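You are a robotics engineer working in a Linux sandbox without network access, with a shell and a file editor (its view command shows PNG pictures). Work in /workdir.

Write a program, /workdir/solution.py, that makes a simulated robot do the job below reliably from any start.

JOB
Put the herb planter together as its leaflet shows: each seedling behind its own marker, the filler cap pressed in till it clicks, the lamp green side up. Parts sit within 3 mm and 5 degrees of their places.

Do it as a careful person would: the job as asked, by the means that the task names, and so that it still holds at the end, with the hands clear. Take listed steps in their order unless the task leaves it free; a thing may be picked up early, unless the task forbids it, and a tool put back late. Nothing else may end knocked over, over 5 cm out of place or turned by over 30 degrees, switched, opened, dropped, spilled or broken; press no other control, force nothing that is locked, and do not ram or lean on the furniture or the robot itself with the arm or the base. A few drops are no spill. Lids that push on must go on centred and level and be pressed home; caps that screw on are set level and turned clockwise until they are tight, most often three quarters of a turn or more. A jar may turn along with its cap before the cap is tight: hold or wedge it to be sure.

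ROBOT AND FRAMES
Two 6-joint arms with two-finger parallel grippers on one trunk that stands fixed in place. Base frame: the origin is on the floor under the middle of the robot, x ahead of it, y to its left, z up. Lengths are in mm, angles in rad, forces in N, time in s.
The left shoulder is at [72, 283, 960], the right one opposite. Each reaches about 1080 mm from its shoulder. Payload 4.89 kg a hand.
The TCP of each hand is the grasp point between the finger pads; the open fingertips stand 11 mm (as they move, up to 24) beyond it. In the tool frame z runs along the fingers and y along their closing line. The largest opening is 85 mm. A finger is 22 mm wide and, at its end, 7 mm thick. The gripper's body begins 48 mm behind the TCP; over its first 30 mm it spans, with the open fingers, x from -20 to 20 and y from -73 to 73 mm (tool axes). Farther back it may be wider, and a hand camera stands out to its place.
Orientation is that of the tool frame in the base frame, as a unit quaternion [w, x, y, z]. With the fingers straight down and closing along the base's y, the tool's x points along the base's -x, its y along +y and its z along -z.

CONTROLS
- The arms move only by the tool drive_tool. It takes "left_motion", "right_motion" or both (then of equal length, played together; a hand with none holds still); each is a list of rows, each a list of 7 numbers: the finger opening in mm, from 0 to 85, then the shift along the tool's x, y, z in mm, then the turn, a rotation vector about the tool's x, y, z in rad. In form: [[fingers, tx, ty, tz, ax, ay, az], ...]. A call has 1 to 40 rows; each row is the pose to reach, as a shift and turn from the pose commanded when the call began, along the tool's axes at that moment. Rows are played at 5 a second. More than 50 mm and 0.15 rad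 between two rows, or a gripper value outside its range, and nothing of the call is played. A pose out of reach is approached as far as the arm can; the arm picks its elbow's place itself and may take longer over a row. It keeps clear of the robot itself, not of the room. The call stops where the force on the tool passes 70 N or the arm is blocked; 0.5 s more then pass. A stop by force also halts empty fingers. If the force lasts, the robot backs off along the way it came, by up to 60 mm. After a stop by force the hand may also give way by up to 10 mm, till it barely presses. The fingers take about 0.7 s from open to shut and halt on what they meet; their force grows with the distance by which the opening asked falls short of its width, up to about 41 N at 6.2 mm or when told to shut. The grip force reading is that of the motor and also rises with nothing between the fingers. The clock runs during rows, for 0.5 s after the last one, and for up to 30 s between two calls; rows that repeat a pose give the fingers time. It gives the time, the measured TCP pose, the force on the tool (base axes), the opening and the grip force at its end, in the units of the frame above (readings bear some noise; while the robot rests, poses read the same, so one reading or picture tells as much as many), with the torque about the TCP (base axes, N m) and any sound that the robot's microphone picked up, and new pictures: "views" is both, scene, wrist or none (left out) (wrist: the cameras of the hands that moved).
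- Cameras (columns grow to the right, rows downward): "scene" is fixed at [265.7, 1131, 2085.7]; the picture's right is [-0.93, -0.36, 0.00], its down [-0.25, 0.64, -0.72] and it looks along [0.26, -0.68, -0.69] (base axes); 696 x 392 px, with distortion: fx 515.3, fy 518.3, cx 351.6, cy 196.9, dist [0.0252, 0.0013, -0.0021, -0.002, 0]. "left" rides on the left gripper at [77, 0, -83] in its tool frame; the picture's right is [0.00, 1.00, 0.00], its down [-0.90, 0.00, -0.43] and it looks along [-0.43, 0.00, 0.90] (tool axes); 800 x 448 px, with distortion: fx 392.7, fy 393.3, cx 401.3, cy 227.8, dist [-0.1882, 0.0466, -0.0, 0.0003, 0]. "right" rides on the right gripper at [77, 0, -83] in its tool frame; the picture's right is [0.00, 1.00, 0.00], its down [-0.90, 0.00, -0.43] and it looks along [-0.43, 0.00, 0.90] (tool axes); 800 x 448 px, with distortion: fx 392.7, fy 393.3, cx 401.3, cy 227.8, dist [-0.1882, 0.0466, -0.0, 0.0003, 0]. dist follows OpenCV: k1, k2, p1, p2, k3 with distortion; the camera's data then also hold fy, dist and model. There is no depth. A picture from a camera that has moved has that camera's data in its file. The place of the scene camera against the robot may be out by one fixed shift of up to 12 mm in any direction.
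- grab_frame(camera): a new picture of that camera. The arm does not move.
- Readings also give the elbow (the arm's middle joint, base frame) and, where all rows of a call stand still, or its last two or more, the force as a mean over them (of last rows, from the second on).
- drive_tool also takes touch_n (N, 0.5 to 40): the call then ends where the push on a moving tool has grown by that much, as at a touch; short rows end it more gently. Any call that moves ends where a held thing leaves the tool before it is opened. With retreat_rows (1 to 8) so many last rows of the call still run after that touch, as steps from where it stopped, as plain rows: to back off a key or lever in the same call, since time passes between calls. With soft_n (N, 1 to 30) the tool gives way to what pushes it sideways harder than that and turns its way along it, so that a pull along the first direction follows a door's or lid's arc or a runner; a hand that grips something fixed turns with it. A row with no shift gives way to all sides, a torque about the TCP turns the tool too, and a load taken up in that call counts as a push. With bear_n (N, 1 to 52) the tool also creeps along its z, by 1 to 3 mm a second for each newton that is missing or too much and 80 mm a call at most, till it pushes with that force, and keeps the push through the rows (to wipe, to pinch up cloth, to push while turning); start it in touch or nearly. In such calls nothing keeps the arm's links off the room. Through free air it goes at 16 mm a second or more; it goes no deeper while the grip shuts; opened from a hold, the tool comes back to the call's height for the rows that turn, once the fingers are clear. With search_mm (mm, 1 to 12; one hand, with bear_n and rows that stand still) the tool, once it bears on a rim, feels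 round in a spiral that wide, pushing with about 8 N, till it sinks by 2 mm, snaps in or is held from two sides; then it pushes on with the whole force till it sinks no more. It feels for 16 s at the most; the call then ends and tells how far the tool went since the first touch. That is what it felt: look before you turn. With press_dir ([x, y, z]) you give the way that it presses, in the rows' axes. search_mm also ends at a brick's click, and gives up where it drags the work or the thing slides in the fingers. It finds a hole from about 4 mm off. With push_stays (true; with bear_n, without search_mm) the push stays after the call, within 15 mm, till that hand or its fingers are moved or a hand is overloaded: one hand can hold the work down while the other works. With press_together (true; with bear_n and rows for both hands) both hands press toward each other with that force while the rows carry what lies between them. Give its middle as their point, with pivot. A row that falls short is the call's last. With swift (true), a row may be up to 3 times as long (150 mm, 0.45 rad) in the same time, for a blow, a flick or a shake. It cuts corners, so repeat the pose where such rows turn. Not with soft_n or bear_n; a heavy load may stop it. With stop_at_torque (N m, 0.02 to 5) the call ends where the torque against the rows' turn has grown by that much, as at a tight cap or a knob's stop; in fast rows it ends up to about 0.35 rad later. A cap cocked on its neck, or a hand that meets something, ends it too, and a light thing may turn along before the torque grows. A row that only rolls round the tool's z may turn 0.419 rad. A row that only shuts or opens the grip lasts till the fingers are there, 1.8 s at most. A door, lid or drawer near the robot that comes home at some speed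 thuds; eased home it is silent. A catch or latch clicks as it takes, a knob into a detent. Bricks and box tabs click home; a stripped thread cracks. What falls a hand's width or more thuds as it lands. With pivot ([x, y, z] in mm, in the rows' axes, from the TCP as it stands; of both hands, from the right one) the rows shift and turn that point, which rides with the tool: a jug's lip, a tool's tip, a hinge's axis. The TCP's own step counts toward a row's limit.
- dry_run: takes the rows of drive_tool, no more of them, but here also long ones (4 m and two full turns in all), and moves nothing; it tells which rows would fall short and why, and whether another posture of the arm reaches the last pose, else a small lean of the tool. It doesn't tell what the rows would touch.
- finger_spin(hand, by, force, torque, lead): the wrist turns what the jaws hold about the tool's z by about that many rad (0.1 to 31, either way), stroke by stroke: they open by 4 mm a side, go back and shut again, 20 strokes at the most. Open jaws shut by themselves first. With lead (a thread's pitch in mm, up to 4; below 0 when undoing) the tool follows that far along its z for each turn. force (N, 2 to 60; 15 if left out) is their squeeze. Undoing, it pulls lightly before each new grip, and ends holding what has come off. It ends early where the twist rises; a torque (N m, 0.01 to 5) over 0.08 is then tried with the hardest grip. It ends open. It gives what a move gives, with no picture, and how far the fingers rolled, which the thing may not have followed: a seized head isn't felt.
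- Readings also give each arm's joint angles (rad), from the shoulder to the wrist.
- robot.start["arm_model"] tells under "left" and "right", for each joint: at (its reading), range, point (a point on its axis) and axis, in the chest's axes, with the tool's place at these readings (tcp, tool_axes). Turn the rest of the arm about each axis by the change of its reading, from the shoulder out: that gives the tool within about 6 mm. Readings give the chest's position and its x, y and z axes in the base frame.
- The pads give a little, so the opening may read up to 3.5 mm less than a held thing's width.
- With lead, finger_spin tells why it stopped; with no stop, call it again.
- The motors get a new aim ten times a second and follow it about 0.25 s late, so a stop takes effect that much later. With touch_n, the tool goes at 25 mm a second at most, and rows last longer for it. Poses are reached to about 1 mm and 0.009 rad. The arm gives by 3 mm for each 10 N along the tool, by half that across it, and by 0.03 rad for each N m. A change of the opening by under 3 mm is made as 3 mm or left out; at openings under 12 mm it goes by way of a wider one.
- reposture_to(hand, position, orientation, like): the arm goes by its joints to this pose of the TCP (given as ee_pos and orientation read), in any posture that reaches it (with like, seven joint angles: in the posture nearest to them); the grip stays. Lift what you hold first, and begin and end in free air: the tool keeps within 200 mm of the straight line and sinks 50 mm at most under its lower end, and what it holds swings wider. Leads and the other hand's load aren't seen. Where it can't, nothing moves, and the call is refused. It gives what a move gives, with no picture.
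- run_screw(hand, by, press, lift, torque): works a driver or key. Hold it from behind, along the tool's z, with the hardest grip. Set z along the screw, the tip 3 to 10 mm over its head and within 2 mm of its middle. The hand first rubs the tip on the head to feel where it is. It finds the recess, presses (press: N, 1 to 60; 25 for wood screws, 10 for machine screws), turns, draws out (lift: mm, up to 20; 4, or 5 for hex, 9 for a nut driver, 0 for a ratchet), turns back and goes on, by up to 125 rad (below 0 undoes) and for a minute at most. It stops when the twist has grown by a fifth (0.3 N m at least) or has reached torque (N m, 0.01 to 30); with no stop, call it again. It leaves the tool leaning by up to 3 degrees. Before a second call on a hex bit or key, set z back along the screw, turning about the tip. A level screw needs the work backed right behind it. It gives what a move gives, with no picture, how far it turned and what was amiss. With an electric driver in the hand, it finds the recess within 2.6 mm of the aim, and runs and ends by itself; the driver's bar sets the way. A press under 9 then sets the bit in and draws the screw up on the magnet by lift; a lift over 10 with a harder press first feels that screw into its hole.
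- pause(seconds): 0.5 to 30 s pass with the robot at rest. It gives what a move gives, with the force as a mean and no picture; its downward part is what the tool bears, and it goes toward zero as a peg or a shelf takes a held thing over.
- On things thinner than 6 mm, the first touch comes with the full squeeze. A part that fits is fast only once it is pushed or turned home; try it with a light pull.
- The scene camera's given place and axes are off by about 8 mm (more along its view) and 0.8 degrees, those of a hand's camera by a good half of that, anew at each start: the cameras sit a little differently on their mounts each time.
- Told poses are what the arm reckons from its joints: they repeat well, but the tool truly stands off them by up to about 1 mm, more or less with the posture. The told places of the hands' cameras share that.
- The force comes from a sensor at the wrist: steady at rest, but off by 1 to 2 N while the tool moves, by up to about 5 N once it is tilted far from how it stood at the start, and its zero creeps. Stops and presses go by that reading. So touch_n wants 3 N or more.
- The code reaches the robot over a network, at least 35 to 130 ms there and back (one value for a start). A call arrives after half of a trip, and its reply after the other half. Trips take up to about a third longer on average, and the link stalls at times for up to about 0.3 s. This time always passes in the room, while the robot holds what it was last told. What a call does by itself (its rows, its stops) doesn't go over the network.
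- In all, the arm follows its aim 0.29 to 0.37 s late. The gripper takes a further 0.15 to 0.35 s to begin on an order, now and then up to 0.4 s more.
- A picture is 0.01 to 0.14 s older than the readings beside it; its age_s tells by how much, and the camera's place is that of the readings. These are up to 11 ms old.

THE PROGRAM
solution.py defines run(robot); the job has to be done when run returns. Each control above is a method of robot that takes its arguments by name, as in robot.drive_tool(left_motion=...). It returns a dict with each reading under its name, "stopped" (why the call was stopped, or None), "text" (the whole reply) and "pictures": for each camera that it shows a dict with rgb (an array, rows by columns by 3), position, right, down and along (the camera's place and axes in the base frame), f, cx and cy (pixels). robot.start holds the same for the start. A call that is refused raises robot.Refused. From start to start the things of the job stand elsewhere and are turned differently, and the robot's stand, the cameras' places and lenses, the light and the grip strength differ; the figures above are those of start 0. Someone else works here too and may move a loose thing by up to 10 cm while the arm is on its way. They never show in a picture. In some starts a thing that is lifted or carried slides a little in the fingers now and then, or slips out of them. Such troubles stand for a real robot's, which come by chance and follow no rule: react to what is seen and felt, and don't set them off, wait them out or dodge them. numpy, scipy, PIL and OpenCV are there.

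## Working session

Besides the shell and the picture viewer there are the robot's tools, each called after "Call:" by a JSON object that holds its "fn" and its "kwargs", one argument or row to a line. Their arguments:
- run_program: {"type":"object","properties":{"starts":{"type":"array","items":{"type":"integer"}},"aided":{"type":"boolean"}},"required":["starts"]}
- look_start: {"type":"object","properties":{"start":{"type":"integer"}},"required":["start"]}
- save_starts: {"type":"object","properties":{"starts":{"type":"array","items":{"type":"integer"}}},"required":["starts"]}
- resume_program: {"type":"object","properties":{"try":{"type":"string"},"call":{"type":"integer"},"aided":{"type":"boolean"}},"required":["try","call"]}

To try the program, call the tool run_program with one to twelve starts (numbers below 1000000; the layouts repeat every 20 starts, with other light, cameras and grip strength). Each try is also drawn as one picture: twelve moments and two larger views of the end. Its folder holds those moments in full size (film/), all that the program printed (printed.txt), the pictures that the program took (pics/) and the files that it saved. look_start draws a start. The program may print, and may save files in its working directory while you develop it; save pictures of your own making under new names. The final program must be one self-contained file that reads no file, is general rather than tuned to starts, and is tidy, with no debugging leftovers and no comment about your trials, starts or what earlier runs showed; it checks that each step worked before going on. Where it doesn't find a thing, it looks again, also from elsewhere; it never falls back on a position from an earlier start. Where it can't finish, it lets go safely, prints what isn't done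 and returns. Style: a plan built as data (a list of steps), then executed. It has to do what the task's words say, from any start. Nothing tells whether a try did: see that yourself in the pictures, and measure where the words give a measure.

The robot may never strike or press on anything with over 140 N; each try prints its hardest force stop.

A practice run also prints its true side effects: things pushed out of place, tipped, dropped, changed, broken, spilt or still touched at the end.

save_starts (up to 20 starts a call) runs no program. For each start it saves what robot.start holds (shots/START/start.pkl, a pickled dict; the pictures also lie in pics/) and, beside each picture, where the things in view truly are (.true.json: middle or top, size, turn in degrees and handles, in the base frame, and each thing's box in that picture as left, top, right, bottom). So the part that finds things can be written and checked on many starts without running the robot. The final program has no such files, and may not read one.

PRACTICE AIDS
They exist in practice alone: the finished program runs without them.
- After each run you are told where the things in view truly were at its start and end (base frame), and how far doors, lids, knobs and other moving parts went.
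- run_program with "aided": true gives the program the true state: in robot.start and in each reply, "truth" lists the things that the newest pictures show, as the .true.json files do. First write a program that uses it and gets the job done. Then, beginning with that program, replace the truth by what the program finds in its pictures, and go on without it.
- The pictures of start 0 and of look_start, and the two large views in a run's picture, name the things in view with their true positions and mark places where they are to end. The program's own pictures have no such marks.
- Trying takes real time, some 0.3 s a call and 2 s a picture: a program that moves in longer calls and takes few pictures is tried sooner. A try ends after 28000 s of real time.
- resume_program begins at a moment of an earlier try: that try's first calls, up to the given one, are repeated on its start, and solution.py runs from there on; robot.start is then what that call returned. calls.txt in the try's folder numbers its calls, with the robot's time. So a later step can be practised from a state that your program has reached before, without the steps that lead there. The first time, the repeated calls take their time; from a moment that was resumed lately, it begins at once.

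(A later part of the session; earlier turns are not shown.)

```bash
cd /workdir; cat src/e_bench.py
```

```text
# ---------------------------------------------------------------- the table top

WORKSPACE = np.array([(590, -720), (1170, 720)])
TABLE_SPAN = 505.0  # how far to either side of the trough parts are looked for
# Likely errors of a pose, as fit takes them.
STANDING = (0.5, 0.5, 6, 3, 3, 1.5)  # of a part that was sighted upright
TUMBLED = (6, 6, 6, 4, 4, 5)         # of one that was sighted in another way
KNOWN = (0.7, 0.7, 3, 2.5, 2.5, 0.6)  # of one that was measured before
LEVEL = (0.05, 0.05, 3, 2.5, 2.5, 0.6)  # of such a one that stands
STEADY = (0.1, 0.1, 0.6, 2, 2, 0.6)  # of the planter
SEATED = (1, 1, 1, 2, 2, 1.5)  # of a part that was put in
# Pictures of the left half of the table, as x, y, yaw and tilt; those of the right half mirror them.
SWEEPS = [[(780, y, 0, 20) for y in (460, 240, 20)],
          [(690, y, 25, -10) for y in (520, 300, 80)] + [(950, y, -30, 15) for y in (80, 300, 520)]]
# Pictures of one spot, as yaw and tilt.
ALL_ROUND = ((-70, 10), (0, -10), (70, 10))
FAR_APART = ((-75, 28), (0, -20), (75, 28))
FROM_THE_FRONT = ((-40, 30), (0, 35), (40, 30))


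def good(found):
    return found.edges > 0.56 and found.colours > 0.55 and found.count > 20


def weight(found):
    """How strongly pictures speak for a fit."""
    return (found.edges - 0.5) * found.count ** 0.5


def leaning(target, yaw, tilt, distance):
    """The tool's pose from which its camera looks at a point."""
    axes = turn(Z, yaw) @ turn(Y, -tilt) @ DOWN
    return shift(*target) @ axes @ pose(LENS[:3, :3]) @ shift(z=-distance) @ inverse(LENS)


def spins(shape, at):
    """The poses that look like a given one, that one first where the part is not round."""
    if shape.rounded:
        level = np.degrees(np.arctan2(-at[2, 1], -at[2, 0])) if angle(at[:3, 2], Z) > 10 else 0
        return [at @ turn(Z, level + spin) for spin in range(0, 360, 15)]
    return [at, at @ turn(Z, 180)] if shape.half_turn else [at]


def nearest(shape, seat, at):
    """Of the poses that look like seat, the one that is the least turn away from at."""
    if shape.rounded:
        return pose((swing(at[:3, 2], seat[:3, 2]) @ at)[:3, :3], seat[:3, 3])
    return min(spins(shape, seat), key=lambda spun: turned(spun, at))


class Bench:
    """What is known of the table top, and the ways over it."""

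    def __init__(self, robot, kinds):
        self.arms = [Arm(robot, side) for side in ('right', 'left')]
        self.things = []
        self.missing = [Thing(kind) for kind in kinds]
        self.letdowns = []  # the tool's poses in grips that failed
        self.ghosts = []    # sightings that a closer look disproved: the part's kind and its pose
        self.table = 750.0
        self.region = WORKSPACE

    def all(self, kind):
        return [thing for thing in self.things if thing.kind == kind]

    def others(self, *left_out):
        return [thing for thing in self.things if thing not in left_out]

    def solid(self, *left_out):
        """The parts that are in no hand, and can hide one another."""
        held = [arm.load for arm in self.arms]
        return [thing for thing in self.others(*left_out, *held) if thing.kind not in ('holder', 'leaflet')]

    def holder(self, thing):
        """The holder that a thing stands in, if it stands on a board."""
        foot = thing.at @ shift(z=-thing.shape.height)
        on_board = abs(foot[2, 3] - self.table - BOARD) < 4.5 and angle(foot[:3, 2], Z) < 8
        return [Thing('holder', foot @ shift(z=thing.shape.socket))] * bool(on_board and thing.shape.socket)

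    def relocate(self, thing, at):
        """Notes a thing's new pose; the planter moves as a whole."""
        if thing.fitted:
            motion = at @ inverse(thing.at)
            for part in self.things:
                part.at = motion @ part.at if part.fitted else part.at
        thing.at = at

    def lose(self, thing):
        self.things.remove(thing)
        self.missing.insert(0, thing)

    # ------------------------------------------------------------ getting about

    def gaps(self, arm, tool, opening, things, load=None, floor=None):
        """The room that a pose leaves to the floor and to each thing, beyond a safe margin."""
        groups = [carry(tool, points) for points in hand_points(round(opening))]
        groups += [arm.posture(tool).bones, np.zeros((0, 3)) if load is None else carry(tool, load)]
        points = np.vstack(groups)
        margins = np.repeat([1, 3, 6, 64, 2], [len(group) for group in groups])
        floor = self.table + BOARD if floor is None else floor
        return np.array([(points[:, 2] - margins).min() - floor]
                        + [(thing.distance(points, margins + 20) - margins).min() for thing in things])

    def route(self, arm, goal):
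        """Corners of a way to a pose that keeps the arm and its load clear of everything."""
        load = carry(arm.hold, arm.load.shape.skin) if arm.load else None
        things = self.others(arm.load)

        def room(tool):
            return self.gaps(arm, tool, arm.opening, things, load)

        ends = [(end, room(end)) for end in (arm.aim, goal)]

        def clear(tool, margin):
            needed = np.min([gaps - 2 + 0.2 * apart(tool, end) for end, gaps in ends], axis=0)
            return arm.reaches(tool, 0) and (room(tool) >= np.minimum(needed, margin)).all()

        top = max(arm.aim[2, 3], goal[2, 3])
        for margin in (18, 6):
            for rise, back in sorted(product((0, 30, 70, 120, 170, 230), (0, 90, 200)), key=sum):
                corners = [arm.drawn_in(shift(z=top + rise - end[2, 3]) @ end, back) for end, _ in ends] + [goal]
                legs = [leg for leg in zip([arm.aim] + corners, corners) if not np.allclose(*leg, atol=1e-3)]
                if all(clear(tool, margin) for leg in legs for tool in arm.line(*leg, 22, 9)):
                    return [end for _, end in legs] or [goal]
        raise Trouble(f'there is no clear way for the {arm.side} arm')

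    def park(self, arm):
        rest = shift(500, 500 * arm.sign, 1100) @ DOWN
        if apart(arm.aim, rest) > 10:
            arm.move(*self.route(arm, rest))

    def go(self, arm, goal, look=False):
        """Takes an arm to a pose, with the other one out of its way."""
        for other in self.arms:
            if other is not arm:
                self.park(other)
        return arm.move(*self.route(arm, goal), look=look)

    def look_over(self, arm, target, yaw, tilt):
        """A picture of a point, from above the tallest part."""
        ceiling = max([self.table + 210] + [thing.skin[:, 2].max() for thing in self.solid() if thing.fitted]) + 25
        for distance in range(280, 520, 10):
            tool = leaning(target, yaw, tilt, distance)
            if carry(tool, np.vstack(hand_points(OPEN)))[:, 2].min() > ceiling:
                break
        arm.opening, tool = OPEN, arm.drawn_in(tool)
        for _ in range(8):
            if self.gaps(arm, tool, OPEN, self.things).min() < 15:
                tool = arm.drawn_in(shift(z=12) @ tool, 16)
        return self.go(arm, tool, look=True)

    def look_around(self, arm, target, angles=ALL_ROUND):
        facing = arm.posture(leaning(target, 0, 0, 300)).pan * (angles != FROM_THE_FRONT)
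        return [self.look_over(arm, target, facing + yaw, tilt) for yaw, tilt in angles]

    def sweep(self, arm, stops):
        return [self.look_over(arm, (x, y * arm.sign, self.table + 40), yaw * arm.sign, tilt)
                for x, y, yaw, tilt in stops]

    def handiest(self, target):
        """The free arm that has the least far to reach to a point."""
        return min((arm for arm in self.arms if not arm.load), key=lambda arm: np.linalg.norm(target - arm.shoulder))

    # ------------------------------------------------------------ finding things

    def measure(self, thing, views, freedom=None, reach=4.0, calibrate=False):
        """Fits a thing to pictures, from where it is thought to be."""
        views = [view for view in views if view.covers(thing.skin)] or views
        guess = thing.at
        if not freedom and angle(guess[:3, 2], Z) < 1.5:
            guess, freedom = levelled(guess), STEADY if thing.fitted else LEVEL
        return fit(views, thing.kind, guess, freedom or KNOWN, self.solid(thing) + self.holder(thing), reach,
                   shift(*thing.middle), calibrate)

    def confirm(self, thing, views):
        """Makes sure that a thing is where it was, and notes its pose more exactly."""
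        found = self.measure(thing, views)
        if good(found) or found.edges > 0.7 and found.count > 100:
            self.relocate(thing, found.at)
        elif found.colours < 0.4 or found.count > 20 and (found.edges < 0.4 or apart(found.at, thing.at) > 2.5):
            thing.doubtful = True
            raise Trouble(f'the {thing.kind} is not where it was')

    def stances(self, thing, effort):
        """Poses to search for, with the search's step and their likely errors.

        By effort: as laid out, turned any way, fallen over, on top of something, leaning on something.
        """
        shape = thing.shape
        big = shape.skin[:, 0].max() > 100
        step = 7.0 if big else 3.0 if effort < 2 else 4.5
        stride = min(15, np.degrees(1.6 * step / shape.skin[:, 0].max()))
        feet = [thing.skin[:, 2].min() - self.table] if thing.fitted and thing.at is not None else shape.stands
        yaws, leans = np.arange(0, 180 if shape.half_turn and effort < 2 else 360, stride), [turn(X, 0)]
        if effort == 0:
            yaws = [side + off for side in range(0, 180 if shape.half_turn else 360, 90)
                    for off in stride * np.arange(-2, 3)]
        if effort > 1 and (thing.fitted or thing.kind == 'leaflet') or effort == 1 and shape.rounded:
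            feet = []
        elif effort > 1:
            feet = (0, BOARD) if effort == 2 else range(0, 100, 11)
            leans += [turn(X, lean) for lean in shape.lies]
        if effort > 2 and big and thing.at is not None:
            yaws = np.degrees(np.arctan2(thing.at[1, 0], thing.at[0, 0])) + stride * np.arange(-8, 9)
        if effort > 3:
            leans = ([turn(axis, lean) for axis in (X, Y) for lean in (-28, -14, 14, 28)] if big else
                     [turn(X, lean) for lean in range(15, 180, 15)])
        poses = [shift(z=self.table + foot) @ shape.resting(lean, yaw) for foot, lean in product(feet, leans)
                 for yaw in ([0] if shape.rounded and abs(lean[2, 2]) > 0.999 else yaws)]
        return poses, step, STANDING if effort < 2 else TUMBLED

    def sightings(self, thing, views, region, effort):
        """Fits at the poses at which the pictures show a thing's kind."""
        stances, step, freedom = self.stances(thing, effort)
        rough = not views[0].arm.calibrated
        guesses = search(views, thing.shape, stances, *np.clip(region, *self.region), step) if stances else []
        fits = [self.measure(Thing(thing.kind, guess), views, freedom, step * (2 if rough else 1.5), rough)
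                for guess in guesses]
        return list(filter(good, fits))

    def believable(self, kind, at):
        """Whether a sighting is neither of a part that is known nor one that was disproved."""
        new = Thing(kind, at)
        if any(kind == ghost and apart(at, where) < 12 and turned(at, nearest(new.shape, where, at)) < 20
               for ghost, where in self.ghosts):
            return False
        core = new.middle + 0.8 * (new.skin - new.middle)
        return all(np.linalg.norm(new.middle - thing.middle) > 20
                   and np.mean(thing.distance(core, opaque=True) < -1) < 0.06
                   for thing in self.things if thing.family == new.family)

    def gather(self, kind, albums, effort):
        """Notes the missing things of a kind that sets of pictures show, each within its region.
        A weak sighting is looked at from nearby first."""
        wanted = [thing for thing in self.missing if thing.kind == kind]
        fits = [found for album in albums if wanted for found in self.sightings(wanted[0], *album, effort)]
        for found in sorted(fits, key=weight, reverse=True):
            if not wanted or not self.believable(kind, found.at):
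                continue
            if weight(found) < 1.7 and kind != 'leaflet' and all(arm.calibrated for arm in self.arms):
                seen = Thing(kind, found.at)
                found = self.measure(seen, self.look_around(self.handiest(seen.middle), seen.middle), TUMBLED)
                if not good(found) or weight(found) < 0.8:
                    self.ghosts.append((kind, seen.at))
                    continue
            thing = wanted.pop(0)
            if thing.at is None:
                thing.at = nearest(thing.shape, found.at, turn(Z, -45))
            self.relocate(thing, nearest(thing.shape, found.at, thing.at))
            self.missing.remove(thing)
            self.things.append(thing)

    def gather_all(self, things, albums, efforts):
        for effort, kind in product(range(efforts), dict.fromkeys(thing.kind for thing in things)):
            self.gather(kind, albums, effort)

    def half(self, arm):
        """An arm's half of the table."""
        return np.c_[WORKSPACE[:, 0], sorted([-60 * arm.sign, WORKSPACE[1, 1] * arm.sign])]

    def comb(self, sweeps):
        """Searches the whole table for missing parts, from one set of directions after another."""
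        for stops in sweeps:
            if any(thing.kind != 'leaflet' for thing in self.missing):
                free = [arm for arm in self.arms if not arm.load]
                albums = [(self.sweep(arm, stops), self.half(arm) if len(free) > 1 else WORKSPACE) for arm in free]
                self.gather_all(self.missing, albums, 4)

    def calibrate(self, arm, kind):
        """Finds how a camera sits on its hand, from all round a big part. Returns the pictures."""
        arm.move(shift(z=max(0, 1080 - arm.aim[2, 3])) @ arm.aim)
        for thing in self.all(kind):
            self.lose(thing)
        for stops in SWEEPS:
            views = self.sweep(arm, stops)
            for effort in range(2):
                self.gather(kind, [(views, WORKSPACE)], effort)
            if self.all(kind):
                break
        else:
            raise Trouble(f'the {kind} is not to be seen')
        gauge = self.all(kind)[0]
        views += self.look_around(arm, gauge.at[:3, 3], FAR_APART)
        for reach in (12, 3):
            found = self.measure(gauge, views, (1, 1, 3, 8, 8, 8), reach, calibrate=True)
            gauge.at, arm.mount = found.at, found.mount
        if found.edges < 0.7:
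            arm.mount = np.eye(4)
            raise Trouble(f'the pictures of the {kind} disagree')
        height = found.at[2, 3] - gauge.shape.height - gauge.shape.stands[0]
        self.table = (self.table + height) / 2 if any(other.calibrated for other in self.arms) else height
        arm.calibrated = True
        return views

    def balance(self, arm, views):
        """Sets a camera's colours so that the trough is white."""
        for trough in self.all('trough'):
            points = carry(trough.at, trough.shape.patches[0][1])
            seen = np.vstack([view.smooth[tuple(view.project(points[view.shows(points)]).astype(int).T[::-1])]
                              for view in views])
            if len(seen):
                arm.balance = 1 / np.median(seen / seen.mean(axis=1, keepdims=True), axis=0)
        for view in views:
            view.cache.clear()
```

```bash
cd /workdir; sed -n 1,290p src/f_steps.py
```

```text
# ---------------------------------------------------------------- the plan

# point: where the pads meet the part; heading: 0 closes along its y; bite: how far the
# fingertips go beyond the point; squeeze and spread: the openings to hold and to clear it;
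# tilts: how far the tool may lean from the part's z; cost: how much other grips are preferred;
# soft: the part bears only a few newtons.
Grip = namedtuple('Grip', 'point heading width bite squeeze spread tilts cost soft', defaults=[False])
UPRIGHT = (0, 10, 20, 30, 38, 45, 52, -10, -20, -30, -38, -45, -52)
STEEP = (52, 60, 70, -60, -70)
CROSSWISE = (77, 90, 105, -77, -90, -105)
UPENDED = (120, 135, -120, -135)
GRIPS = {
    'float': [Grip((0, 0, -16), 0, 12, 10, 0, 32, UPRIGHT[:7], 0),
              Grip((0, 0, -22), 0, 12, 2, 0, 32, STEEP, 15),
              Grip((0, 0, -50), 0, 12, 6, 0, 32, CROSSWISE, 10)],
    'deck': [Grip((0, -34.4, -4), heading, 51, bite, 0, 62, tilts, 0) for heading in (0, 180)
             for bite, tilts in ((4.5, (0,)), (3, (10, -10)))]
            + [Grip((x, 12, -4), heading, 29, 4.5, 0, 42, (0,), 15) for x in (-36, 36) for heading in (90, 270)],
    'cup': [Grip((0, 0, -5), 0, 56, 7, 48.5, 68, UPRIGHT + STEEP[1:], 0),
            Grip((0, 0, -7), 0, 56, 10, 48.5, 68, CROSSWISE, 0),
            Grip((0, 0, -38), 0, 39, 6, 35, 62, UPENDED, 10)],
    'seedling': [Grip((0, 0, -8), 0, 35, 7, 31, 47, UPRIGHT + STEEP[1:], 0, soft=True),
                 Grip((0, 0, -12), 0, 35, 10, 31, 47, CROSSWISE, 0, soft=True)],
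    'marker': [Grip((0, 0, -7), heading, 38, bite, 0, 49, tilts, 9 - bite) for heading in (90, 270)
               for bite, tilts in ((9, UPRIGHT), (-3, (70, -70)), (-5, (60, -60)), (0.8, (90, -90)))],
    'cap': [Grip((0, 0, -5), 0, 36, 4.5, 33, 48, UPRIGHT, 0),
            Grip((0, 0, -7), 0, 36, -2, 33, 48, (45, 52, 60, -45, -52) + UPENDED, 15)],
    'post': [Grip((0, 0, -40), 0, 14, 14, 0, 34, UPRIGHT[:7], 0),
             Grip((0, 0, -65), 0, 14, 14, 0, 34, UPRIGHT[3:7], -3),
             *[Grip((0, 0, -65), 0, 14, bite, 0, 34, (tilt, -tilt), 30 - 3 * bite)
               for tilt, bite in ((70, 2), (60, 0), (48, -2.5))],
             Grip((0, 0, -100), 0, 14, 5, 0, 34, (90, -90), 10)],
    'lamp': [Grip((x, 0, -6), heading, 36, 9, 0, 50, UPRIGHT, abs(x) / 3)
             for x in (0, -25, 25, -50, 50) for heading in (0, 180)],
}
FINGERTIPS = Grip((0, 0, 0), 0, 0, 0, 0, 0, UPRIGHT[:3], 0)

# gauges: the big parts on which the right and the left camera are calibrated.
Survey = namedtuple('Survey', 'title gauges')
# seat: the part's top on its base; entry: how far it goes in; hover: how far over its seat it is
# lined up; drop: how far over it it may be let go; push: the force with which it may feel for its
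# hole; aside: for a part that hides its base, how far behind its seat it is held to see the base.
Insert = namedtuple('Insert', 'title kind base seat entry hover drop push aside', defaults=(0, 10, ()))
Press = namedtuple('Press', 'title kind forces')
Check = namedtuple('Check', 'title')

COLUMNS = {'sage': -CUP_PITCH, 'dill': 0.0, 'mint': CUP_PITCH}
PLAN = [
    Survey('find the parts', ('deck', 'trough')),
    Insert('float into its tube', 'float', 'trough', (*FLOAT_AT, 36), 35, 50),
    Insert('deck onto the trough', 'deck', 'trough', (0, 0, 10), 6, 56, drop=2, aside=(120,)),
    *[Insert(f'net cup for the {herb}', 'cup', 'deck', (COLUMNS[herb], CUP_ROW, 10), 45, 60, drop=12)
      for herb in reversed(HERBS)],
    *[Insert(f'{herb} seedling', f'{herb} seedling', 'deck', (COLUMNS[herb], CUP_ROW, 27), 53, 66, drop=10, push=0)
      for herb in HERBS],
    *[Insert(f'{herb} marker', f'{herb} marker', 'deck', (COLUMNS[herb], SLOT_ROW, 26), 24, 38, drop=6)
      for herb in HERBS],
    Insert('filler cap into its hole', 'cap', 'deck', (*CAP_AT, 14), 5, 26, drop=3),
    Press('filler cap pressed till it clicks', 'cap', (12, 20, 28, 36, 44, 52)),
    Insert('left post', 'post', 'deck', (-POST_SPAN, CUP_ROW, 154), 45, 67),
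    Insert('right post', 'post', 'deck', (POST_SPAN, CUP_ROW, 154), 45, 67),
    Insert('lamp, green side up', 'lamp', 'deck', (0, CUP_ROW, 151), 19, 34, aside=(110, -110)),
    Check('last look at the planter'),
]
MOST_TRIES = 12

# ---------------------------------------------------------------- handling parts

STAND_OFF = 70.0
PAD_GIVE = 0.1  # mm for each N of grip
# Likely errors of a held part about the tool's axes: as it was gripped, and after it has slid.
IN_HAND = (0.3, 0.8, 0.3, 0.5, 0.5, 0.8)
SLID = (0.5, 5, 0.5, 3, 0.6, 3)
SIDESTEPS = (0, 0, 3, -3, 5.5, -5.5)  # along the camera's sight, for one try at a seat after another
Berth = namedtuple('Berth', 'at entry hover drop push')  # a pose to take a part from or bring it to
Way = namedtuple('Way', 'cost arm grip hold tool')       # hold: the tool in the part's frame


def holds(shape, grips):
    """The ways to grip a part: their cost, the grip, and the tool in the part's frame."""
    ways = []
    for grip in grips:
        for tilt in grip.tilts:
            tool = (shift(*grip.point) @ turn(Z, grip.heading) @ turn(Y, -tilt) @ DOWN
                    @ shift(z=grip.bite - fingertip(grip.width)))
            if shape.distance(carry(tool, hand_points(grip.spread)[2]), 20).min() > 3:
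                ways.append((grip.cost + 3 * (tilt < 0), grip, tool))
    return ways


def squared(held, planned, point):
    """A part's pose in the tool's frame, once the pads have centred it and squared it to themselves."""
    axes = swing(held[:3, :3] @ planned[1, :3], Y) @ pose(held[:3, :3])
    return shift(*carry(held, point) * [1, 0, 1]) @ axes @ shift(*-point)


def sits(shape, at, seat):
    """Whether a pose is that of a seat."""
    seat = nearest(shape, seat, at)
    x, y, _ = carry(at - seat, -Z * min(shape.height / 2, 25))
    return np.hypot(x, y) < 3.2 and abs(carry(at - seat, shape.skin)[:, 2]).max() < 3.6 and turned(at, seat) < 5


class Hands(Bench):
    """Takes parts up and puts them down."""

    def best_way(self, arm, grip, hold, thing, berth, limit=np.inf, lax=0):
        """The easiest way for the hand to meet a part in a berth; its cost is endless if there is none."""
        things, best = self.others(thing), Way(np.inf, arm, grip, hold, None)
        floor = min(self.table + BOARD, carry(berth.at, thing.shape.skin)[:, 2].min())
        for count, spun in enumerate(spins(thing.shape, berth.at)):
            tool = spun @ hold
            lean = angle(tool[:3, 2], -Z)
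            cost = lean / 10 + (lean / 17) ** 2 + 40 * count * thing.shape.half_turn
            if cost > min(limit, best.cost) or not all(
                    arm.reaches(stop, 4 - lax) for stop in (tool, tool @ shift(z=-STAND_OFF), shift(z=berth.hover) @ tool)):
                continue
            posture = arm.posture(tool)
            cost += abs(posture.roll) / 60 + 60 / (posture.slack + 5)
            cost += 12 * sum(apart(tool, failed) < 15 and turned(tool, failed) < 25 for failed in self.letdowns)
            if cost > min(limit, best.cost):
                continue
            gaps = self.gaps(arm, tool, grip.width, things, floor=floor)
            if berth.drop and -berth.drop - lax < gaps.min() < 0:
                tool = shift(z=min(0.3 - gaps.min(), berth.drop)) @ tool
                gaps = self.gaps(arm, tool, grip.width, things, floor=floor)
            passes = [(tool @ shift(z=-back), grip.spread) for back in (0, 15, 35, STAND_OFF)]
            for stop, opening in passes + [(shift(z=berth.hover * share) @ tool, grip.width) for share in (0.5, 1)]:
                if gaps.min() >= -lax:
                    gaps = np.minimum(gaps, self.gaps(arm, stop, opening, things, floor=floor))
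            cost += 6 * np.sum(np.clip(1 - gaps / 10, 0, 1) ** 2)
            if gaps.min() >= -lax and cost < best.cost:
                best = Way(cost, arm, grip, hold, tool)
        return best

    def way_in(self, arm, berth):
        """The way to bring the held thing into a berth, if need be with less than the usual room."""
        for lax in (0, 3):
            way = self.best_way(arm, arm.grip, inverse(arm.hold), arm.load, berth, lax=lax)
            if way.cost < np.inf:
                return way
        return None

    def choose(self, thing, start, goal, options):
        """The arm and grip with which a thing can be both taken from one berth and put into another."""
        best = Way(np.inf, None, None, None, None)
        for cost, arm, grip, hold in options:
            take = self.best_way(arm, grip, hold, thing, start, best.cost - cost)
            cost += take.cost
            if cost < best.cost:
                cost += self.best_way(arm, grip, hold, thing, goal, best.cost - cost).cost
                best = take._replace(cost=cost) if cost < best.cost else best
        return best

    def options(self, thing, berth=None):
        """All arms and grips for a thing, or those that can meet it in a berth."""
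        return [(cost, arm, grip, hold) for cost, grip, hold in holds(thing.shape, GRIPS[thing.family])
                for arm in self.arms if not berth or self.best_way(arm, grip, hold, thing, berth).cost < np.inf]

    def rests(self, thing, at):
        """Berths in which a thing may wait: where it is at a pose, or in front of the trough."""
        shape, lying = thing.shape, Thing(thing.kind, at)
        spots = [(*lying.middle[:2], lying.skin[:, 2].min())]
        spots += [(*carry(trough.at, (0, -125, 0))[:2], self.table) for trough in self.all('trough')]
        leans = [0] * (0 in shape.stands) + [lean for lean in shape.lies if lean < 120]
        for spot, lean in product(spots, leans):
            for yaw in range(0, 360, 30) if lean else [0]:
                rest = shift(*spot) @ shape.resting(turn(X, lean), yaw)
                skin = carry(rest, shape.skin)
                if (spot[2] < self.table + 12 and skin[:, 0].min() > WORKSPACE[0, 0] + 25
                        and all(other.distance(skin, 10).min() > 8 for other in self.others(thing))):
                    yield Berth(rest, 0, 40, 4, 0)

    def detour(self, thing, start, goal):
        """A way to a rest from which a thing can go to its goal, or at least is no longer upside down."""
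        takes, puts = self.options(thing, start), self.options(thing, goal)
        best = Way(np.inf, None, None, None, None), None
        for rest in self.rests(thing, thing.at):
            way = self.choose(thing, start, rest, takes)
            if way.cost < best[0].cost:
                onward = self.choose(thing, rest._replace(drop=0), goal, puts).cost
                cost = way.cost + (min(onward, 200) if thing.at[2, 2] < -0.5 else onward)
                best = (way._replace(cost=cost), rest) if cost < best[0].cost else best
        return best

    def fetch(self, thing, way, rise):
        """Takes a thing and lifts it clear."""
        arm, grip, hold = way.arm, way.grip, inverse(thing.at) @ way.tool
        arm.opening = grip.spread
        views = [self.go(arm, way.tool @ shift(z=-STAND_OFF), look=True)]
        self.letdowns.append(way.tool)
        self.confirm(thing, views)
        arm.move(thing.at @ hold @ shift(z=-STAND_OFF))
        thing.doubtful, arm.grip = True, grip
        if arm.feel(arm.aim[:3, 2] * STAND_OFF, 5):
            if apart(arm.at, thing.at @ hold) > 3:
                raise Trouble(f'the hand met something on its way to the {thing.kind}')
            hold = inverse(thing.at) @ arm.aim @ shift(z=-1.5)
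        views.append(arm.move(thing.at @ hold, look=True))
        for some in (views[1:], views):
            self.confirm(thing, some)
        miss = carry(inverse(arm.at), (thing.at @ hold)[:3, 3]) * [1, 1, 0]
        if np.linalg.norm(miss) > 0.7:
            arm.move(arm.aim @ shift(*miss))
        held = inverse(arm.at) @ thing.at
        (arm.pinch if grip.soft else arm.fingers)(grip.squeeze)
        if not (arm.pinches or grip.soft) or not (grip.squeeze or grip.width) - 4 < arm.width < grip.width + 3:
            raise Trouble(f'the fingers missed the {thing.kind}')
        self.letdowns.pop()
        self.things += self.holder(thing)
        thing.home, thing.doubtful = thing.at, False
        arm.load, arm.setbacks, arm.misses, arm.sounds = thing, 0, 0, ''
        arm.hold = arm.gripped = squared(held, inverse(hold), carry(hold, fingertip(grip.width) * Z))
        self.look_at_load(arm, [arm.move(shift(z=rise) @ arm.aim, look=True)])

    def look_at_load(self, arm, views):
        """Sees how the held thing sits in the fingers, and whether it is still there."""
        thing, grip, tool = arm.load, arm.grip, views[-1].tool
        views, pads = [view.in_tool_frame() for view in views], shift(z=12)
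        span = arm.width + PAD_GIVE * arm.pressure
        squash = pose(np.diag([1, np.clip(span / grip.width, 0.8, 1) if grip.squeeze else 1, 1]))

        def seen(guess, freedom, reach):
            found = fit(views, thing.kind, squash @ guess, freedom, reach=reach, frame=pads)
            return found._replace(at=found.at @ inverse(squash @ guess) @ guess)

        found = seen(arm.gripped, IN_HAND, 3)
        if found.edges < 0.85:
            guesses = [shift(*-sunk * tool[2, :3]) @ about(pads[:3, 3], turn(Y, swung)) @ arm.gripped
                       for sunk, swung in product((0, 4, 8, -5, -11), (0, -4, 4, -9, 9, -15, 15))]
            slid = max((seen(at, SLID, 4) for at in guesses), key=lambda other: other.edges * good(other))
            if good(slid) and slid.edges > found.edges + 0.13:
                found, arm.gripped = slid, slid.at
        if not arm.pinches and (found.edges < 0.5 or found.colours < 0.45 or not grip.soft):
            arm.load, thing.doubtful = None, True
            raise Trouble(f'the {thing.kind} has left the {arm.side} hand')
        arm.hold = found.at if good(found) else arm.gripped
        thing.at = tool @ arm.hold

    def lower(self, arm, goal, berth, early):
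        """Lowers the held thing by feel till the tool is at its goal, or early mm over it.
        Returns how far it stayed over that."""
        def left():
            return arm.at[2, 3] - goal[2, 3] - early

        stopped = arm.feel(-Z * max(0.1, left() + early - berth.entry - 4), 3.5)
        if not stopped:
            arm.trim(shift(z=berth.entry + 4) @ goal)
        beyond = 3 if berth.push and not early else 0.5 - min(early, 0.5)
        for height, stride in ((berth.entry - early - 6, 1.2), (6, 3.5), (-beyond, 1.2)):
            if not stopped and left() > max(height, -beyond) + 0.5:
                stopped = arm.feel(-Z * (left() - max(height, -beyond)), stride)
        for search in ({}, {'search_mm': 3}, {'search_mm': 3}):
            if touched(stopped) and berth.push and left() > 2:
                arm.push(berth.push, **search)
                if search and left() > berth.entry - early - 3:
                    break
        return left()

    def release(self, arm):
        """Opens the fingers and draws the hand back. Returns a picture of what it has left."""
        if arm.load:
            arm.load.doubtful, arm.load = True, None
        arm.fingers(arm.grip.spread)
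        arm.grip = None
        return arm.move(arm.drawn_in(arm.aim @ shift(z=-STAND_OFF)), look=True)

    def set_down(self, arm, berths):
        """Puts the held thing into the first of the berths that takes it."""
        for berth in berths:
            if way := self.way_in(arm, berth):
                self.go(arm, shift(z=berth.hover) @ way.tool)
                if self.lower(arm, way.tool, berth, 0) < max(6, berth.entry / 2):
                    break
                arm.move(shift(z=way.tool[2, 3] + berth.hover - arm.aim[2, 3]) @ arm.aim)
        else:
            arm.feel(-Z * (arm.load.skin[:, 2].min() - self.table), 3.5)
        self.release(arm)

    def put_back(self, arm):
        thing = arm.load
        socket = thing.shape.socket * bool(self.holder(Thing(thing.kind, thing.home)))
        self.things = [other for other in self.things if other.kind != 'holder' or other.distance(
            carry(thing.home, [(0, 0, -thing.shape.height)]))[0] > 0]
        home = Berth(thing.home, socket, 60, 3, 8 * bool(socket and not thing.shape.leafy))
        self.set_down(arm, [home, *self.rests(thing, thing.home)])


# ---------------------------------------------------------------- doing the steps
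```

```bash
cd /workdir; sed -n 291,560p src/f_steps.py
```

```text
class Job(Hands):
    """Carries the steps of a plan out, and keeps track of those that are done."""

    def __init__(self, robot, plan):
        super().__init__(robot, ['trough', *(step.kind for step in plan if isinstance(step, Insert)), 'leaflet'])
        self.plan = plan
        self.done = {}  # the steps that are done, each with its part
        self.missing[0].fitted = True

    def undone(self):
        return [step for step in self.plan if step not in self.done]

    def carry_out(self, step):
        action = {Survey: self.survey, Insert: self.insert, Press: self.press, Check: self.check}[type(step)]
        self.done[step] = action(step)

    def the(self, kind):
        """The known things of a kind, after a search of the table if there are none."""
        for sweeps in ([], SWEEPS):
            self.comb(sweeps)
            if self.all(kind):
                return self.all(kind)[0]
        raise Trouble(f'the {kind} is not to be seen')

    def berth(self, step):
        return Berth(self.the(step.base).at @ shift(*step.seat), step.entry, step.hover, step.drop, step.push)

    def base(self):
        """The part by which the planter's place is told."""
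        return next((deck for deck in self.all('deck') + self.missing if deck.kind == 'deck' and deck.fitted),
                    next(iter(self.all('trough')), None))

    # ------------------------------------------------------------ the steps

    def survey(self, step):
        albums = [(self.calibrate(arm, gauge), self.half(arm)) for arm, gauge in zip(self.arms, step.gauges)]
        for arm, (views, _) in zip(self.arms, albums):
            self.balance(arm, views)
        middle = self.the('trough').at[1, 3]
        self.region = np.c_[WORKSPACE[:, 0], [middle - TABLE_SPAN, middle + TABLE_SPAN]]
        self.gather('leaflet', [([view for views, _ in albums for view in views], WORKSPACE)], 0)
        self.gather_all(self.missing, albums, 3)
        self.comb(SWEEPS[1:])

    def insert(self, step):
        loose = [thing for thing in self.all(step.kind) if not thing.fitted]
        arm = next((arm for arm in self.arms if arm.load), None)
        if arm and arm.load not in loose:
            self.put_back(arm)
            raise Trouble('another part was in the hand')
        thing = next((thing for thing in loose if not arm and sits(thing.shape, thing.at, self.berth(step).at)), None)
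        if not thing:
            thing = self.deliver(arm or self.take(step), step)
        thing.fitted, thing.doubtful = True, False
        return thing

    def take(self, step):
        """Gets a part for a step into a hand that can bring it to its seat. Returns the arm."""
        for _ in range(4):
            if all(thing.fitted for thing in self.all(step.kind)):
                self.comb(SWEEPS)
            goal = self.berth(step)
            starts = {thing: Berth(thing.at, 0, step.hover, 0, 0) for thing in self.all(step.kind) if not thing.fitted}
            if not starts:
                raise Trouble(f'no {step.kind} is to be seen')
            ways = {thing: self.choose(thing, start, goal, self.options(thing)) for thing, start in starts.items()}
            thing = min(ways, key=lambda thing: ways[thing].cost)
            way, rest = (ways[thing], None) if ways[thing].cost < np.inf else self.detour(thing, starts[thing], goal)
            if way.cost == np.inf:
                thing.doubtful = True
                raise Trouble(f'there is no way to grip the {thing.kind}')
            self.fetch(thing, way, step.hover)
            if not rest:
                return way.arm
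            self.set_down(way.arm, [rest, starts[thing]._replace(drop=4)])
            self.hunt(thing)
        raise Trouble(f'the {step.kind} does not come to lie handily')

    def line_up(self, arm, step):
        """Brings the held thing over its seat, by sight. Returns the tool's pose with the thing
        seated, and how far over that it has to be let go."""
        thing, planned, base = arm.load, arm.gripped, self.the(step.base)
        way = self.way_in(arm, self.berth(step))
        if not way:
            raise Trouble(f'the {thing.kind} cannot be brought to its seat as it is held')
        early = round((way.tool @ arm.hold)[2, 3] - self.berth(step).at[2, 3], 2)
        above = shift(z=step.hover - early) @ way.tool
        if step.aside:
            stops = [arm.drawn_in(shift(*base.at[:3, 1] * by + 30 * Z) @ above) for by in step.aside]
            self.confirm(base, [self.go(arm, stop, look=True) for stop in stops])
        views = [self.go(arm, arm.drawn_in(shift(z=14) @ above), look=True), arm.move(above, look=True)]
        for last in (False, False, True):
            self.look_at_load(arm, views)
            if apart(arm.gripped, planned) > 3 or turned(arm.gripped, planned) > 3:
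                raise Trouble(f'the {thing.kind} has slid in the fingers')
            if not step.aside:
                self.confirm(base, views)
            hover = shift(z=step.hover) @ nearest(thing.shape, self.berth(step).at, thing.at)
            motion = hover @ inverse(thing.at)
            if last or apart(hover, thing.at) < 1.5 and turned(hover, thing.at) < 0.5:
                break
            views[1] = arm.move(motion @ arm.aim, look=True)
        sidestep = unit(np.cross(arm.aim[:3, 1], Z)) * SIDESTEPS[arm.misses] * bool(step.push)
        goal = pose((motion @ arm.aim)[:3, :3], (motion @ views[1].tool)[:3, 3] + sidestep)
        arm.move(shift(*arm.aim[:3, 3] - arm.at[:3, 3]) @ goal)
        return shift(z=-step.hover) @ goal, early

    def deliver(self, arm, step):
        """Puts the held thing into its seat, lets go and looks at it."""
        thing = arm.load
        goal, early = self.line_up(arm, step)
        berth = self.berth(step)
        if self.lower(arm, goal, berth, early) > np.clip(step.entry / 2, 3, 6):
            arm.move(shift(z=goal[2, 3] + step.hover - arm.aim[2, 3]) @ arm.aim)
            arm.misses += 1
            raise Trouble(f'the {thing.kind} did not go in')
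        thing.at = nearest(thing.shape, berth.at, thing.at)
        arm.hold = inverse(arm.at) @ thing.at
        found = self.measure(thing, [self.release(arm)], SEATED)
        if not (good(found) and weight(found) > 1.1 and sits(thing.shape, found.at, thing.at)):
            self.hunt(thing)
            if thing in self.missing or not sits(thing.shape, thing.at, self.berth(step).at):
                raise Trouble(f'the {thing.kind} does not sit right')
        return thing

    def press(self, step):
        cap = self.the(step.kind)
        berth = Berth(cap.at, 0, 20, 0, 0)
        way = min((self.best_way(arm, grip, hold, cap, berth) for _, grip, hold in holds(cap.shape, [FINGERTIPS])
                   for arm in self.arms), key=lambda way: way.cost)
        if way.cost == np.inf:
            raise Trouble(f'there is no way to press the {cap.kind}')
        arm, hold, heard = way.arm, inverse(cap.at) @ way.tool, any('snap' in arm.sounds for arm in self.arms)
        arm.opening = 0
        self.confirm(self.base(), [self.go(arm, way.tool @ shift(z=-STAND_OFF), look=True)])
        arm.move(shift(z=10) @ cap.at @ hold)
        arm.grip, arm.sounds = FINGERTIPS, ''
        if not touched(arm.feel(-Z * 16, 1.5)):
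            cap.doubtful = True
            raise Trouble(f'the {cap.kind} is not under the fingers')
        for force in step.forces:
            arm.push(force)
            if heard or 'snap' in arm.sounds:
                break
        self.release(arm)
        if not heard and 'snap' not in arm.sounds:
            print(f'No click was heard from the {cap.kind}; it is looked at instead.')
            views = self.look_around(arm, cap.middle)
            self.confirm(self.base(), views)
            if self.measure(cap, views, STANDING).at[2, 3] > cap.at[2, 3]:
                raise Trouble(f'the {cap.kind} is not home')
        return cap

    def check(self, step):
        base = self.the('deck')
        views = self.look_around(self.handiest(base.middle), base.middle + 50 * Z, FROM_THE_FRONT)
        self.confirm(base, views)
        for thing in self.mounted():
            thing.doubtful = self.astray(thing, views)
        if any(thing.doubtful for thing in self.things):
            raise Trouble('a part does not seem to sit right')

    # ------------------------------------------------------------ putting things right

    def mounted(self):
        """The parts that sit in the planter's trough and deck."""
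        return [thing for thing in self.things if thing.fitted and thing.kind not in ('trough', 'deck')]

    def astray(self, thing, views):
        """Whether the pictures show that a thing is not in the seat that it was put in."""
        step = next(step for step, part in self.done.items() if part is thing and isinstance(step, Insert))
        seat = self.berth(step).at
        found = self.measure(thing, views, SEATED)
        if good(found):
            return not sits(thing.shape, found.at, seat)
        return found.colours < 0.3 or found.count > 40 and found.edges < 0.4

    def gone(self, thing, views):
        """Whether a thing has left its place; if it has not, its pose is noted anew."""
        found = self.measure(thing, views, TUMBLED if thing.doubtful and not thing.fitted else None)
        if good(found):
            self.relocate(thing, found.at)
        return not good(found) and (thing.doubtful or found.count > 40)

    def seek(self, things, album):
        for thing in things:
            self.lose(thing)
        self.gather_all(things, album, 5)

    def covered(self):
        """Whether a loose deck may hide the trough. Level and at its seat's height it is in the
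        trough, and so tells where that stands."""
        step = next(step for step in self.plan if isinstance(step, Insert) and step.kind == 'deck')
        for deck, trough in product(self.all('deck'), self.all('trough')):
            if deck.fitted or trough.distance(deck.skin, 20).min() > 15:
                return False
            seat = shift(z=self.berth(step).at[2, 3] - deck.at[2, 3]) @ levelled(deck.at)
            if sits(deck.shape, deck.at, seat) and apart(seat, trough.at) < 40:
                self.relocate(trough, seat @ inverse(shift(*step.seat)))
        return self.base().kind == 'trough'

    def hunt(self, thing):
        """Finds a thing again whose place is in doubt, and whatever it may have upset."""
        spot = np.r_[np.clip(thing.middle[:2], *self.region), min(thing.middle[2], self.table + 60)]
        views = self.look_around(self.handiest(spot), spot)
        album = [(views, spot[:2] + [[-170], [170]])]
        near = [other for other in self.solid() if other.distance(spot[None])[0] < 150 or other is thing]
        self.seek([other for other in near if not other.fitted and self.gone(other, views)], album)
        if self.base() in near and not self.covered() and self.gone(self.base(), views):
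            self.seek([self.base()], album)
        if self.base() in self.things:
            strays = [other for other in self.mounted() if other in near and self.astray(other, views)]
            self.done = {step: part for step, part in self.done.items() if part not in strays}
            for other in strays:
                other.fitted = False
            self.seek(strays, album)
        for other in near:
            other.doubtful = False
        self.comb(SWEEPS)

    def recover(self):
        """Frees the hands after a trouble, unless it is worth going on, and finds what is in doubt."""
        for arm in self.arms:
            if arm.load:
                arm.setbacks += 1
                self.look_at_load(arm, [arm.look()])
                if arm.setbacks > 6 or arm.misses == len(SIDESTEPS):
                    self.put_back(arm)
            elif arm.grip:
                self.release(arm)
        while doubts := [thing for thing in self.things if thing.doubtful]:
            self.hunt(doubts[0])

    def finish(self):
        """Lets go of what is still held and takes both hands away."""
        for arm, _ in product(self.arms, range(3)):
            try:
                if arm.load:
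                    self.look_at_load(arm, [arm.look()])
                    self.put_back(arm)
                elif arm.grip:
                    self.release(arm)
                self.park(arm)
            except Trouble as trouble:
                print(f'While clearing away: {trouble}')


def run(robot):
    job, troubles = Job(robot, PLAN), Counter()
    while job.undone() and troubles[job.undone()[0]] < MOST_TRIES:
        try:
            job.recover()
            job.carry_out(job.undone()[0])
        except Trouble as trouble:
            step = job.undone()[0]
            troubles[step] += 1
            print(f'{step.title}: {trouble}')
    job.finish()
    print('Not done: ' + '; '.join(step.title for step in job.undone()) if job.undone() else 'The planter is done.')
```

```bash
cd /workdir; cat dev/hooks.py; cat dev/mocks.sh; ls dev; ls runs
```

```text
# ======== dev hooks
import pickle, time, base64, builtins, traceback
np.set_printoptions(precision=2, suppress=True, linewidth=200)
_trace = open(globals().get('TRACE', 'trace.txt'), 'w'); _t0 = time.process_time()
_SAVE = not globals().get('MOCK')
_views = []; _state = {'calls': 0, 't': 0}
def trace(*a):
    builtins.print('%6.1f %4.0f' % (time.process_time() - _t0, _state['t']), *a, file=_trace); _trace.flush()
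def print(*a):
    trace('PRINT', *a); builtins.print(*a)
_vi = View.__init__
def _view_init(self, picture, arm):
    _vi(self, picture, arm); self.n = len(_views); _views.append(1)
    if _SAVE:
        picture = dict(picture); picture['rgb'] = cv2.imencode('.png', np.ascontiguousarray(picture['rgb']))[1]
        rec = dict(picture=picture, side=arm.side, at=arm.at, width=arm.width, mount=arm.mount, balance=arm.balance, truth=_state.get('last'),
                   things=[(t.kind, t.at) for t in _state['bench'].things], load=(arm.load.kind, arm.hold) if arm.load else None)
        pickle.dump(rec, open('view%03d.pkl' % self.n, 'wb'))
    trace('view', self.n, arm.side, arm.at[:3, 3], 'call', _state['calls'])
View.__init__ = _view_init
_fit = fit; _fits = []
def fit(views, kind, guess, freedom, things=(), reach=3.0, frame=None, calibrate=False):
    f = _fit(views, kind, guess, freedom, things, reach, frame, calibrate)
    _fits.append(dict(views=[v.n for v in views], kind=kind, guess=guess, freedom=freedom, things=[(t.kind, t.at) for t in things], reach=reach, frame=frame, at=f.at, mount=views[0].arm.mount))
    if (good(f) or not _state.get('searching')) and freedom != SLID:
        trace('  fit#%d' % (len(_fits) - 1), kind, [v.n for v in views], f.at[:3, 3], 'd', f.at[:3, 3] - guess[:3, 3], np.degrees(rotvec(f.at @ inverse(guess))), 'e%.2f c%.2f n%d' % (f.edges, f.colours, f.count), 'HAND' * (freedom == IN_HAND) + 'SLID' * (freedom == SLID))
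    return f
class _Stop(Exception): pass
class _Spy:
    def __init__(self, robot): self._r = robot; self.start = robot.start; self.Refused = robot.Refused
    def __getattr__(self, name):
        f = getattr(self._r, name)
        def call(**kw):
            key = 'left_motion' if 'left_motion' in kw else 'right_motion'
            dropping = name == 'drive_tool' and _state.get('drop') is not None and len(kw[key]) > 8
            if dropping:
                k = max(1, int(_state.pop('drop') * len(kw[key]))); kw[key] = [list(r) for r in kw[key][:k + 3]]
                for r in kw[key][k:]: r[0] = _state['wide']
            if _state['t'] - _state.setdefault('t0', self.start.get('time_s', 0)) > globals().get('LIMIT', 1e9): raise _Stop
            o = f(**kw)
            if dropping:
                o['stopped'] = 'stopped: the held thing left the tool (dev)'; trace('DROPPED at', o[key[:-6] + 'ee_pos'])
            _state['calls'] += 1; _state['t'] = o.get('time_s', _state['t'])
            if 'truth' in o: _state['last'] = o['truth']
            extra = {k: v for k, v in o.items() if not k.startswith(('left_', 'right_', 'chest', 'stopped in')) and k not in ('pictures', 'truth', 'text', 'time_s') and 'joints allow' not in k and v is not None}
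            opts = {k: v for k, v in kw.items() if 'motion' not in k and k not in ('views', 'press_dir')}
            side = 'left' if 'left_motion' in kw else 'right'
            if name == 'drive_tool' and (extra or opts or np.allclose(np.array(kw[side + '_motion'])[:, 1:], 0, atol=1e-6)):
                trace('  call', _state['calls'], side, opts, o[side + '_ee_pos'], 'F', o[side + '_contact_force'], 'w', kw[side + '_motion'][0][0], o[side + '_grip_width'], o[side + '_finger_force'],
                      {k: 'TOUCH' if touched(str(v)) else str(v)[:260] for k, v in extra.items()} or '')
            return o
        return call
_run = run
def run(robot):
    try:
        _run(_Spy(robot))
    except _Stop:
        print('dev stop')
    except Exception:
        trace(traceback.format_exc()); raise
    finally:
        trace('end')
        if _SAVE: pickle.dump(_fits, open('fits.pkl', 'wb'))
def _wrap(cls, name, before=None, after=None):
    old = getattr(cls, name)
    def new(self, *a, **k):
        if before: before(self, *a, **k)
        out = old(self, *a, **k)
        if after: after(out, self, *a, **k)
        return out
    setattr(cls, name, new)
def _off(out, self, poses, *a, **k):
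    last = poses[-1]
    if not out and 'bear_n' not in k and (apart(last, self.at) > 2 or turned(last, self.at) > 0.9):
        trace('  OFF call', _state['calls'], self.side, 'aim', last[:3, 3], 'off', self.at[:3, 3] - last[:3, 3], np.degrees(rotvec(self.at @ inverse(last))))
_wrap(Arm, 'drive', after=_off)
_wrap(Bench, 'sightings', lambda *a: _state.update(searching=True), lambda out, self, thing, views, region, effort: (_state.update(searching=False), effort > 1 and trace('  searched', thing.kind, effort, len(out))))
_wrap(Bench, 'calibrate', after=lambda out, self, arm, kind: trace('CAL', arm.side, self.all(kind)[0].at[:3, 3], 'mount', arm.mount[:3, 3], np.degrees(rotvec(arm.mount))))
_wrap(Bench, 'lose', lambda self, thing: trace('LOSE', thing.kind, thing.at[:3, 3]))
_wrap(Job, 'hunt', lambda self, thing: trace('HUNT', thing.kind, thing.at[:3, 3]), lambda out, self, thing: trace('HUNTED', thing.kind, thing.at[:3, 3], thing.at[:3, 2], [t.kind for t in self.missing]))
def _slid(out, self, arm, views):
    if arm.gripped is not _state['gripped']:
        m = arm.gripped @ inverse(_state['gripped']); trace('  SLIDE', arm.load.kind, carry(m, (0, 0, 12)) - (0, 0, 12), np.degrees(rotvec(m)))
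_wrap(Hands, 'look_at_load', lambda self, arm, views: _state.update(gripped=arm.gripped), _slid)
_wrap(Hands, 'put_back', lambda self, arm: trace('PUTBACK', arm.load.kind))
_wrap(Hands, 'detour', after=lambda out, self, thing, *a: trace('DETOUR', thing.kind, out[0].cost, out[1] and (out[1].at[:3, 3], out[1].at[:3, 2])))
_wrap(Hands, 'fetch', lambda self, thing, way, rise: trace('FETCH', thing.kind, thing.at[:3, 3], way.arm.side, 'cost %.1f' % way.cost, way.grip[:4], 'tilt %.0f' % angle(way.tool[:3, 2], -thing.at[:3, 2]), 'slack %.0f roll %.0f' % way.arm.posture(way.tool)[:2]))
_wrap(Hands, 'lower', after=lambda out, self, arm, goal, berth, early: trace('LOWERED', arm.load.kind, 'left %.1f early %.1f' % (out, early), 'side', (arm.at - goal)[:2, 3], 'tool', goal[:3, 2], 'roll %.0f' % arm.posture(goal).roll))
def _dump(job):
    arms = [dict(mount=a.mount, balance=a.balance, calibrated=a.calibrated, opening=a.opening, aim=a.aim, sounds=a.sounds) for a in job.arms]
    every = job.things + job.missing
    things = [({k: v for k, v in vars(t).items() if k != 'shape'}, t in job.things) for t in every]
    done = {s.title: every.index(t) if t else None for s, t in job.done.items()}
    pickle.dump(dict(arms=arms, things=things, table=job.table, region=job.region, done=done), open('state%03d.pkl' % _state['calls'], 'wb'))
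def _step(self, step):
    if _SAVE and not any(a.load or a.grip for a in self.arms): _dump(self)
    trace('STATE', _state['calls'], step.title)
    if globals().get('STOP', '#') in step.title: raise _Stop
_wrap(Job, 'carry_out', _step)
def _arm_drop(self, arm, step):
    drops = globals().get('DROPS', {})
    if 'rng' not in _state: _state['rng'] = np.random.default_rng(int(abs(arm.at[0, 3]) * 1000) + globals().get('SEED', 0)); _state['seen'] = set()
    if step in _state['seen']: return
    _state['seen'].add(step)
    spec = next((v for k, v in drops.items() if k in step.title), None)
    if spec is not None:
        _state['drop'], _state['wide'] = _state['rng'].uniform(0.05, 0.95) if spec == 'any' else spec, min(85.0, arm.width + 12.0)
_wrap(Job, 'line_up', _arm_drop)
_NAMES = {'planter trough': 'trough', 'water-level float': 'float', 'planter deck': 'deck', 'net cup': 'cup', 'lamp post': 'post', 'grow lamp': 'lamp', 'filler cap': 'cap'}
def _truth(out, self, thing):
    for t in _state.get('last') or []:
        if _NAMES.get(t['name'], t['name']) == thing.kind: trace('  TRUTH', thing.kind, t['centre'], 'tilt', t.get('tilt'), 'yaw', t.get('yaw'), 'mine', thing.middle, '%.0f' % angle(thing.at[:3, 2], Z))
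_wrap(Job, 'hunt', after=_truth)
def _init(out, self, *a):
    _state['bench'] = self
    if 'RESUME' not in globals(): return
    _state['calls'], blob = RESUME
    d = pickle.loads(base64.b64decode(blob)); self.table = d['table']; self.region = d.get('region', WORKSPACE)
    for arm, v in zip(self.arms, d['arms']): vars(arm).update(v)
    every, self.missing = [], []
    for v, known in d['things']:
        t = Thing(v['kind']); vars(t).update(v); every.append(t); (self.things if known else self.missing).append(t)
    self.done = {s: None if d['done'][s.title] is None else every[d['done'][s.title]] for s in PLAN if s.title in d['done']}
_wrap(Job, '__init__', after=_init)
#!/bin/bash
# mocks.sh "args" "args" ...
export OMP_NUM_THREADS=1 OPENBLAS_NUM_THREADS=1
printf '%s\n' "$@" | xargs -P2 -I{} sh -c 'python /workdir/dev/mock.py {} 2>&1 | grep -v "planter is done" | uniq -c | cut -c1-220 | tail -${N:-12}'
base.py
crop.py
e1.py
e10.py
e2.py
e2b.py
e3.py
e4.py
e5.py
e6.py
e7.py
e8.py
e9.py
fit0.py
hooks.py
lib.py
mock.py
mocks.sh
mounts.pkl
mounts2.pkl
mounts3.pkl
pinch.py
refine.py
refit.py
sf.py
sub.py
sv.py
t1.py
t10.py
t11.py
t12.py
t13.py
t14.py
t15.py
t2.py
t3.py
t4.py
t5.py
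t6.py
t7.py
t8.py
t9.py
002_start2
003_start2
004_start3
005_start3
006_start0
006_start10
006_start11
006_start12
006_start14
006_start17
006_start18
006_start19
006_start4
006_start5
006_start7
006_start8
007_start3
008_start3
009_start0
010_start0
010_start12
010_start19
011_start19
012_start19
013_start19
014_start19
015_start15
015_start19
015_start6
016_start19
016_start6
017_start19
018_start19
019_start15
019_start6
020_start12
020_start26
020_start39
020_start59
020_start6
021_start100
021_start101
021_start102
021_start103
021_start104
021_start105
021_start109
021_start111
021_start112
021_start113
021_start116
021_start119
022_start100
022_start101
022_start102
022_start119
023_start119
024_start119
025_start119
026_start119
027_start119
028_start119
029_start201
029_start202
029_start204
029_start209
029_start213
029_start216
030_start201
030_start216
031_start201
032_start201
033_start201
034_start201
035_start201
036_start201
037_start202
038_start202
039_start202
040_start201
```

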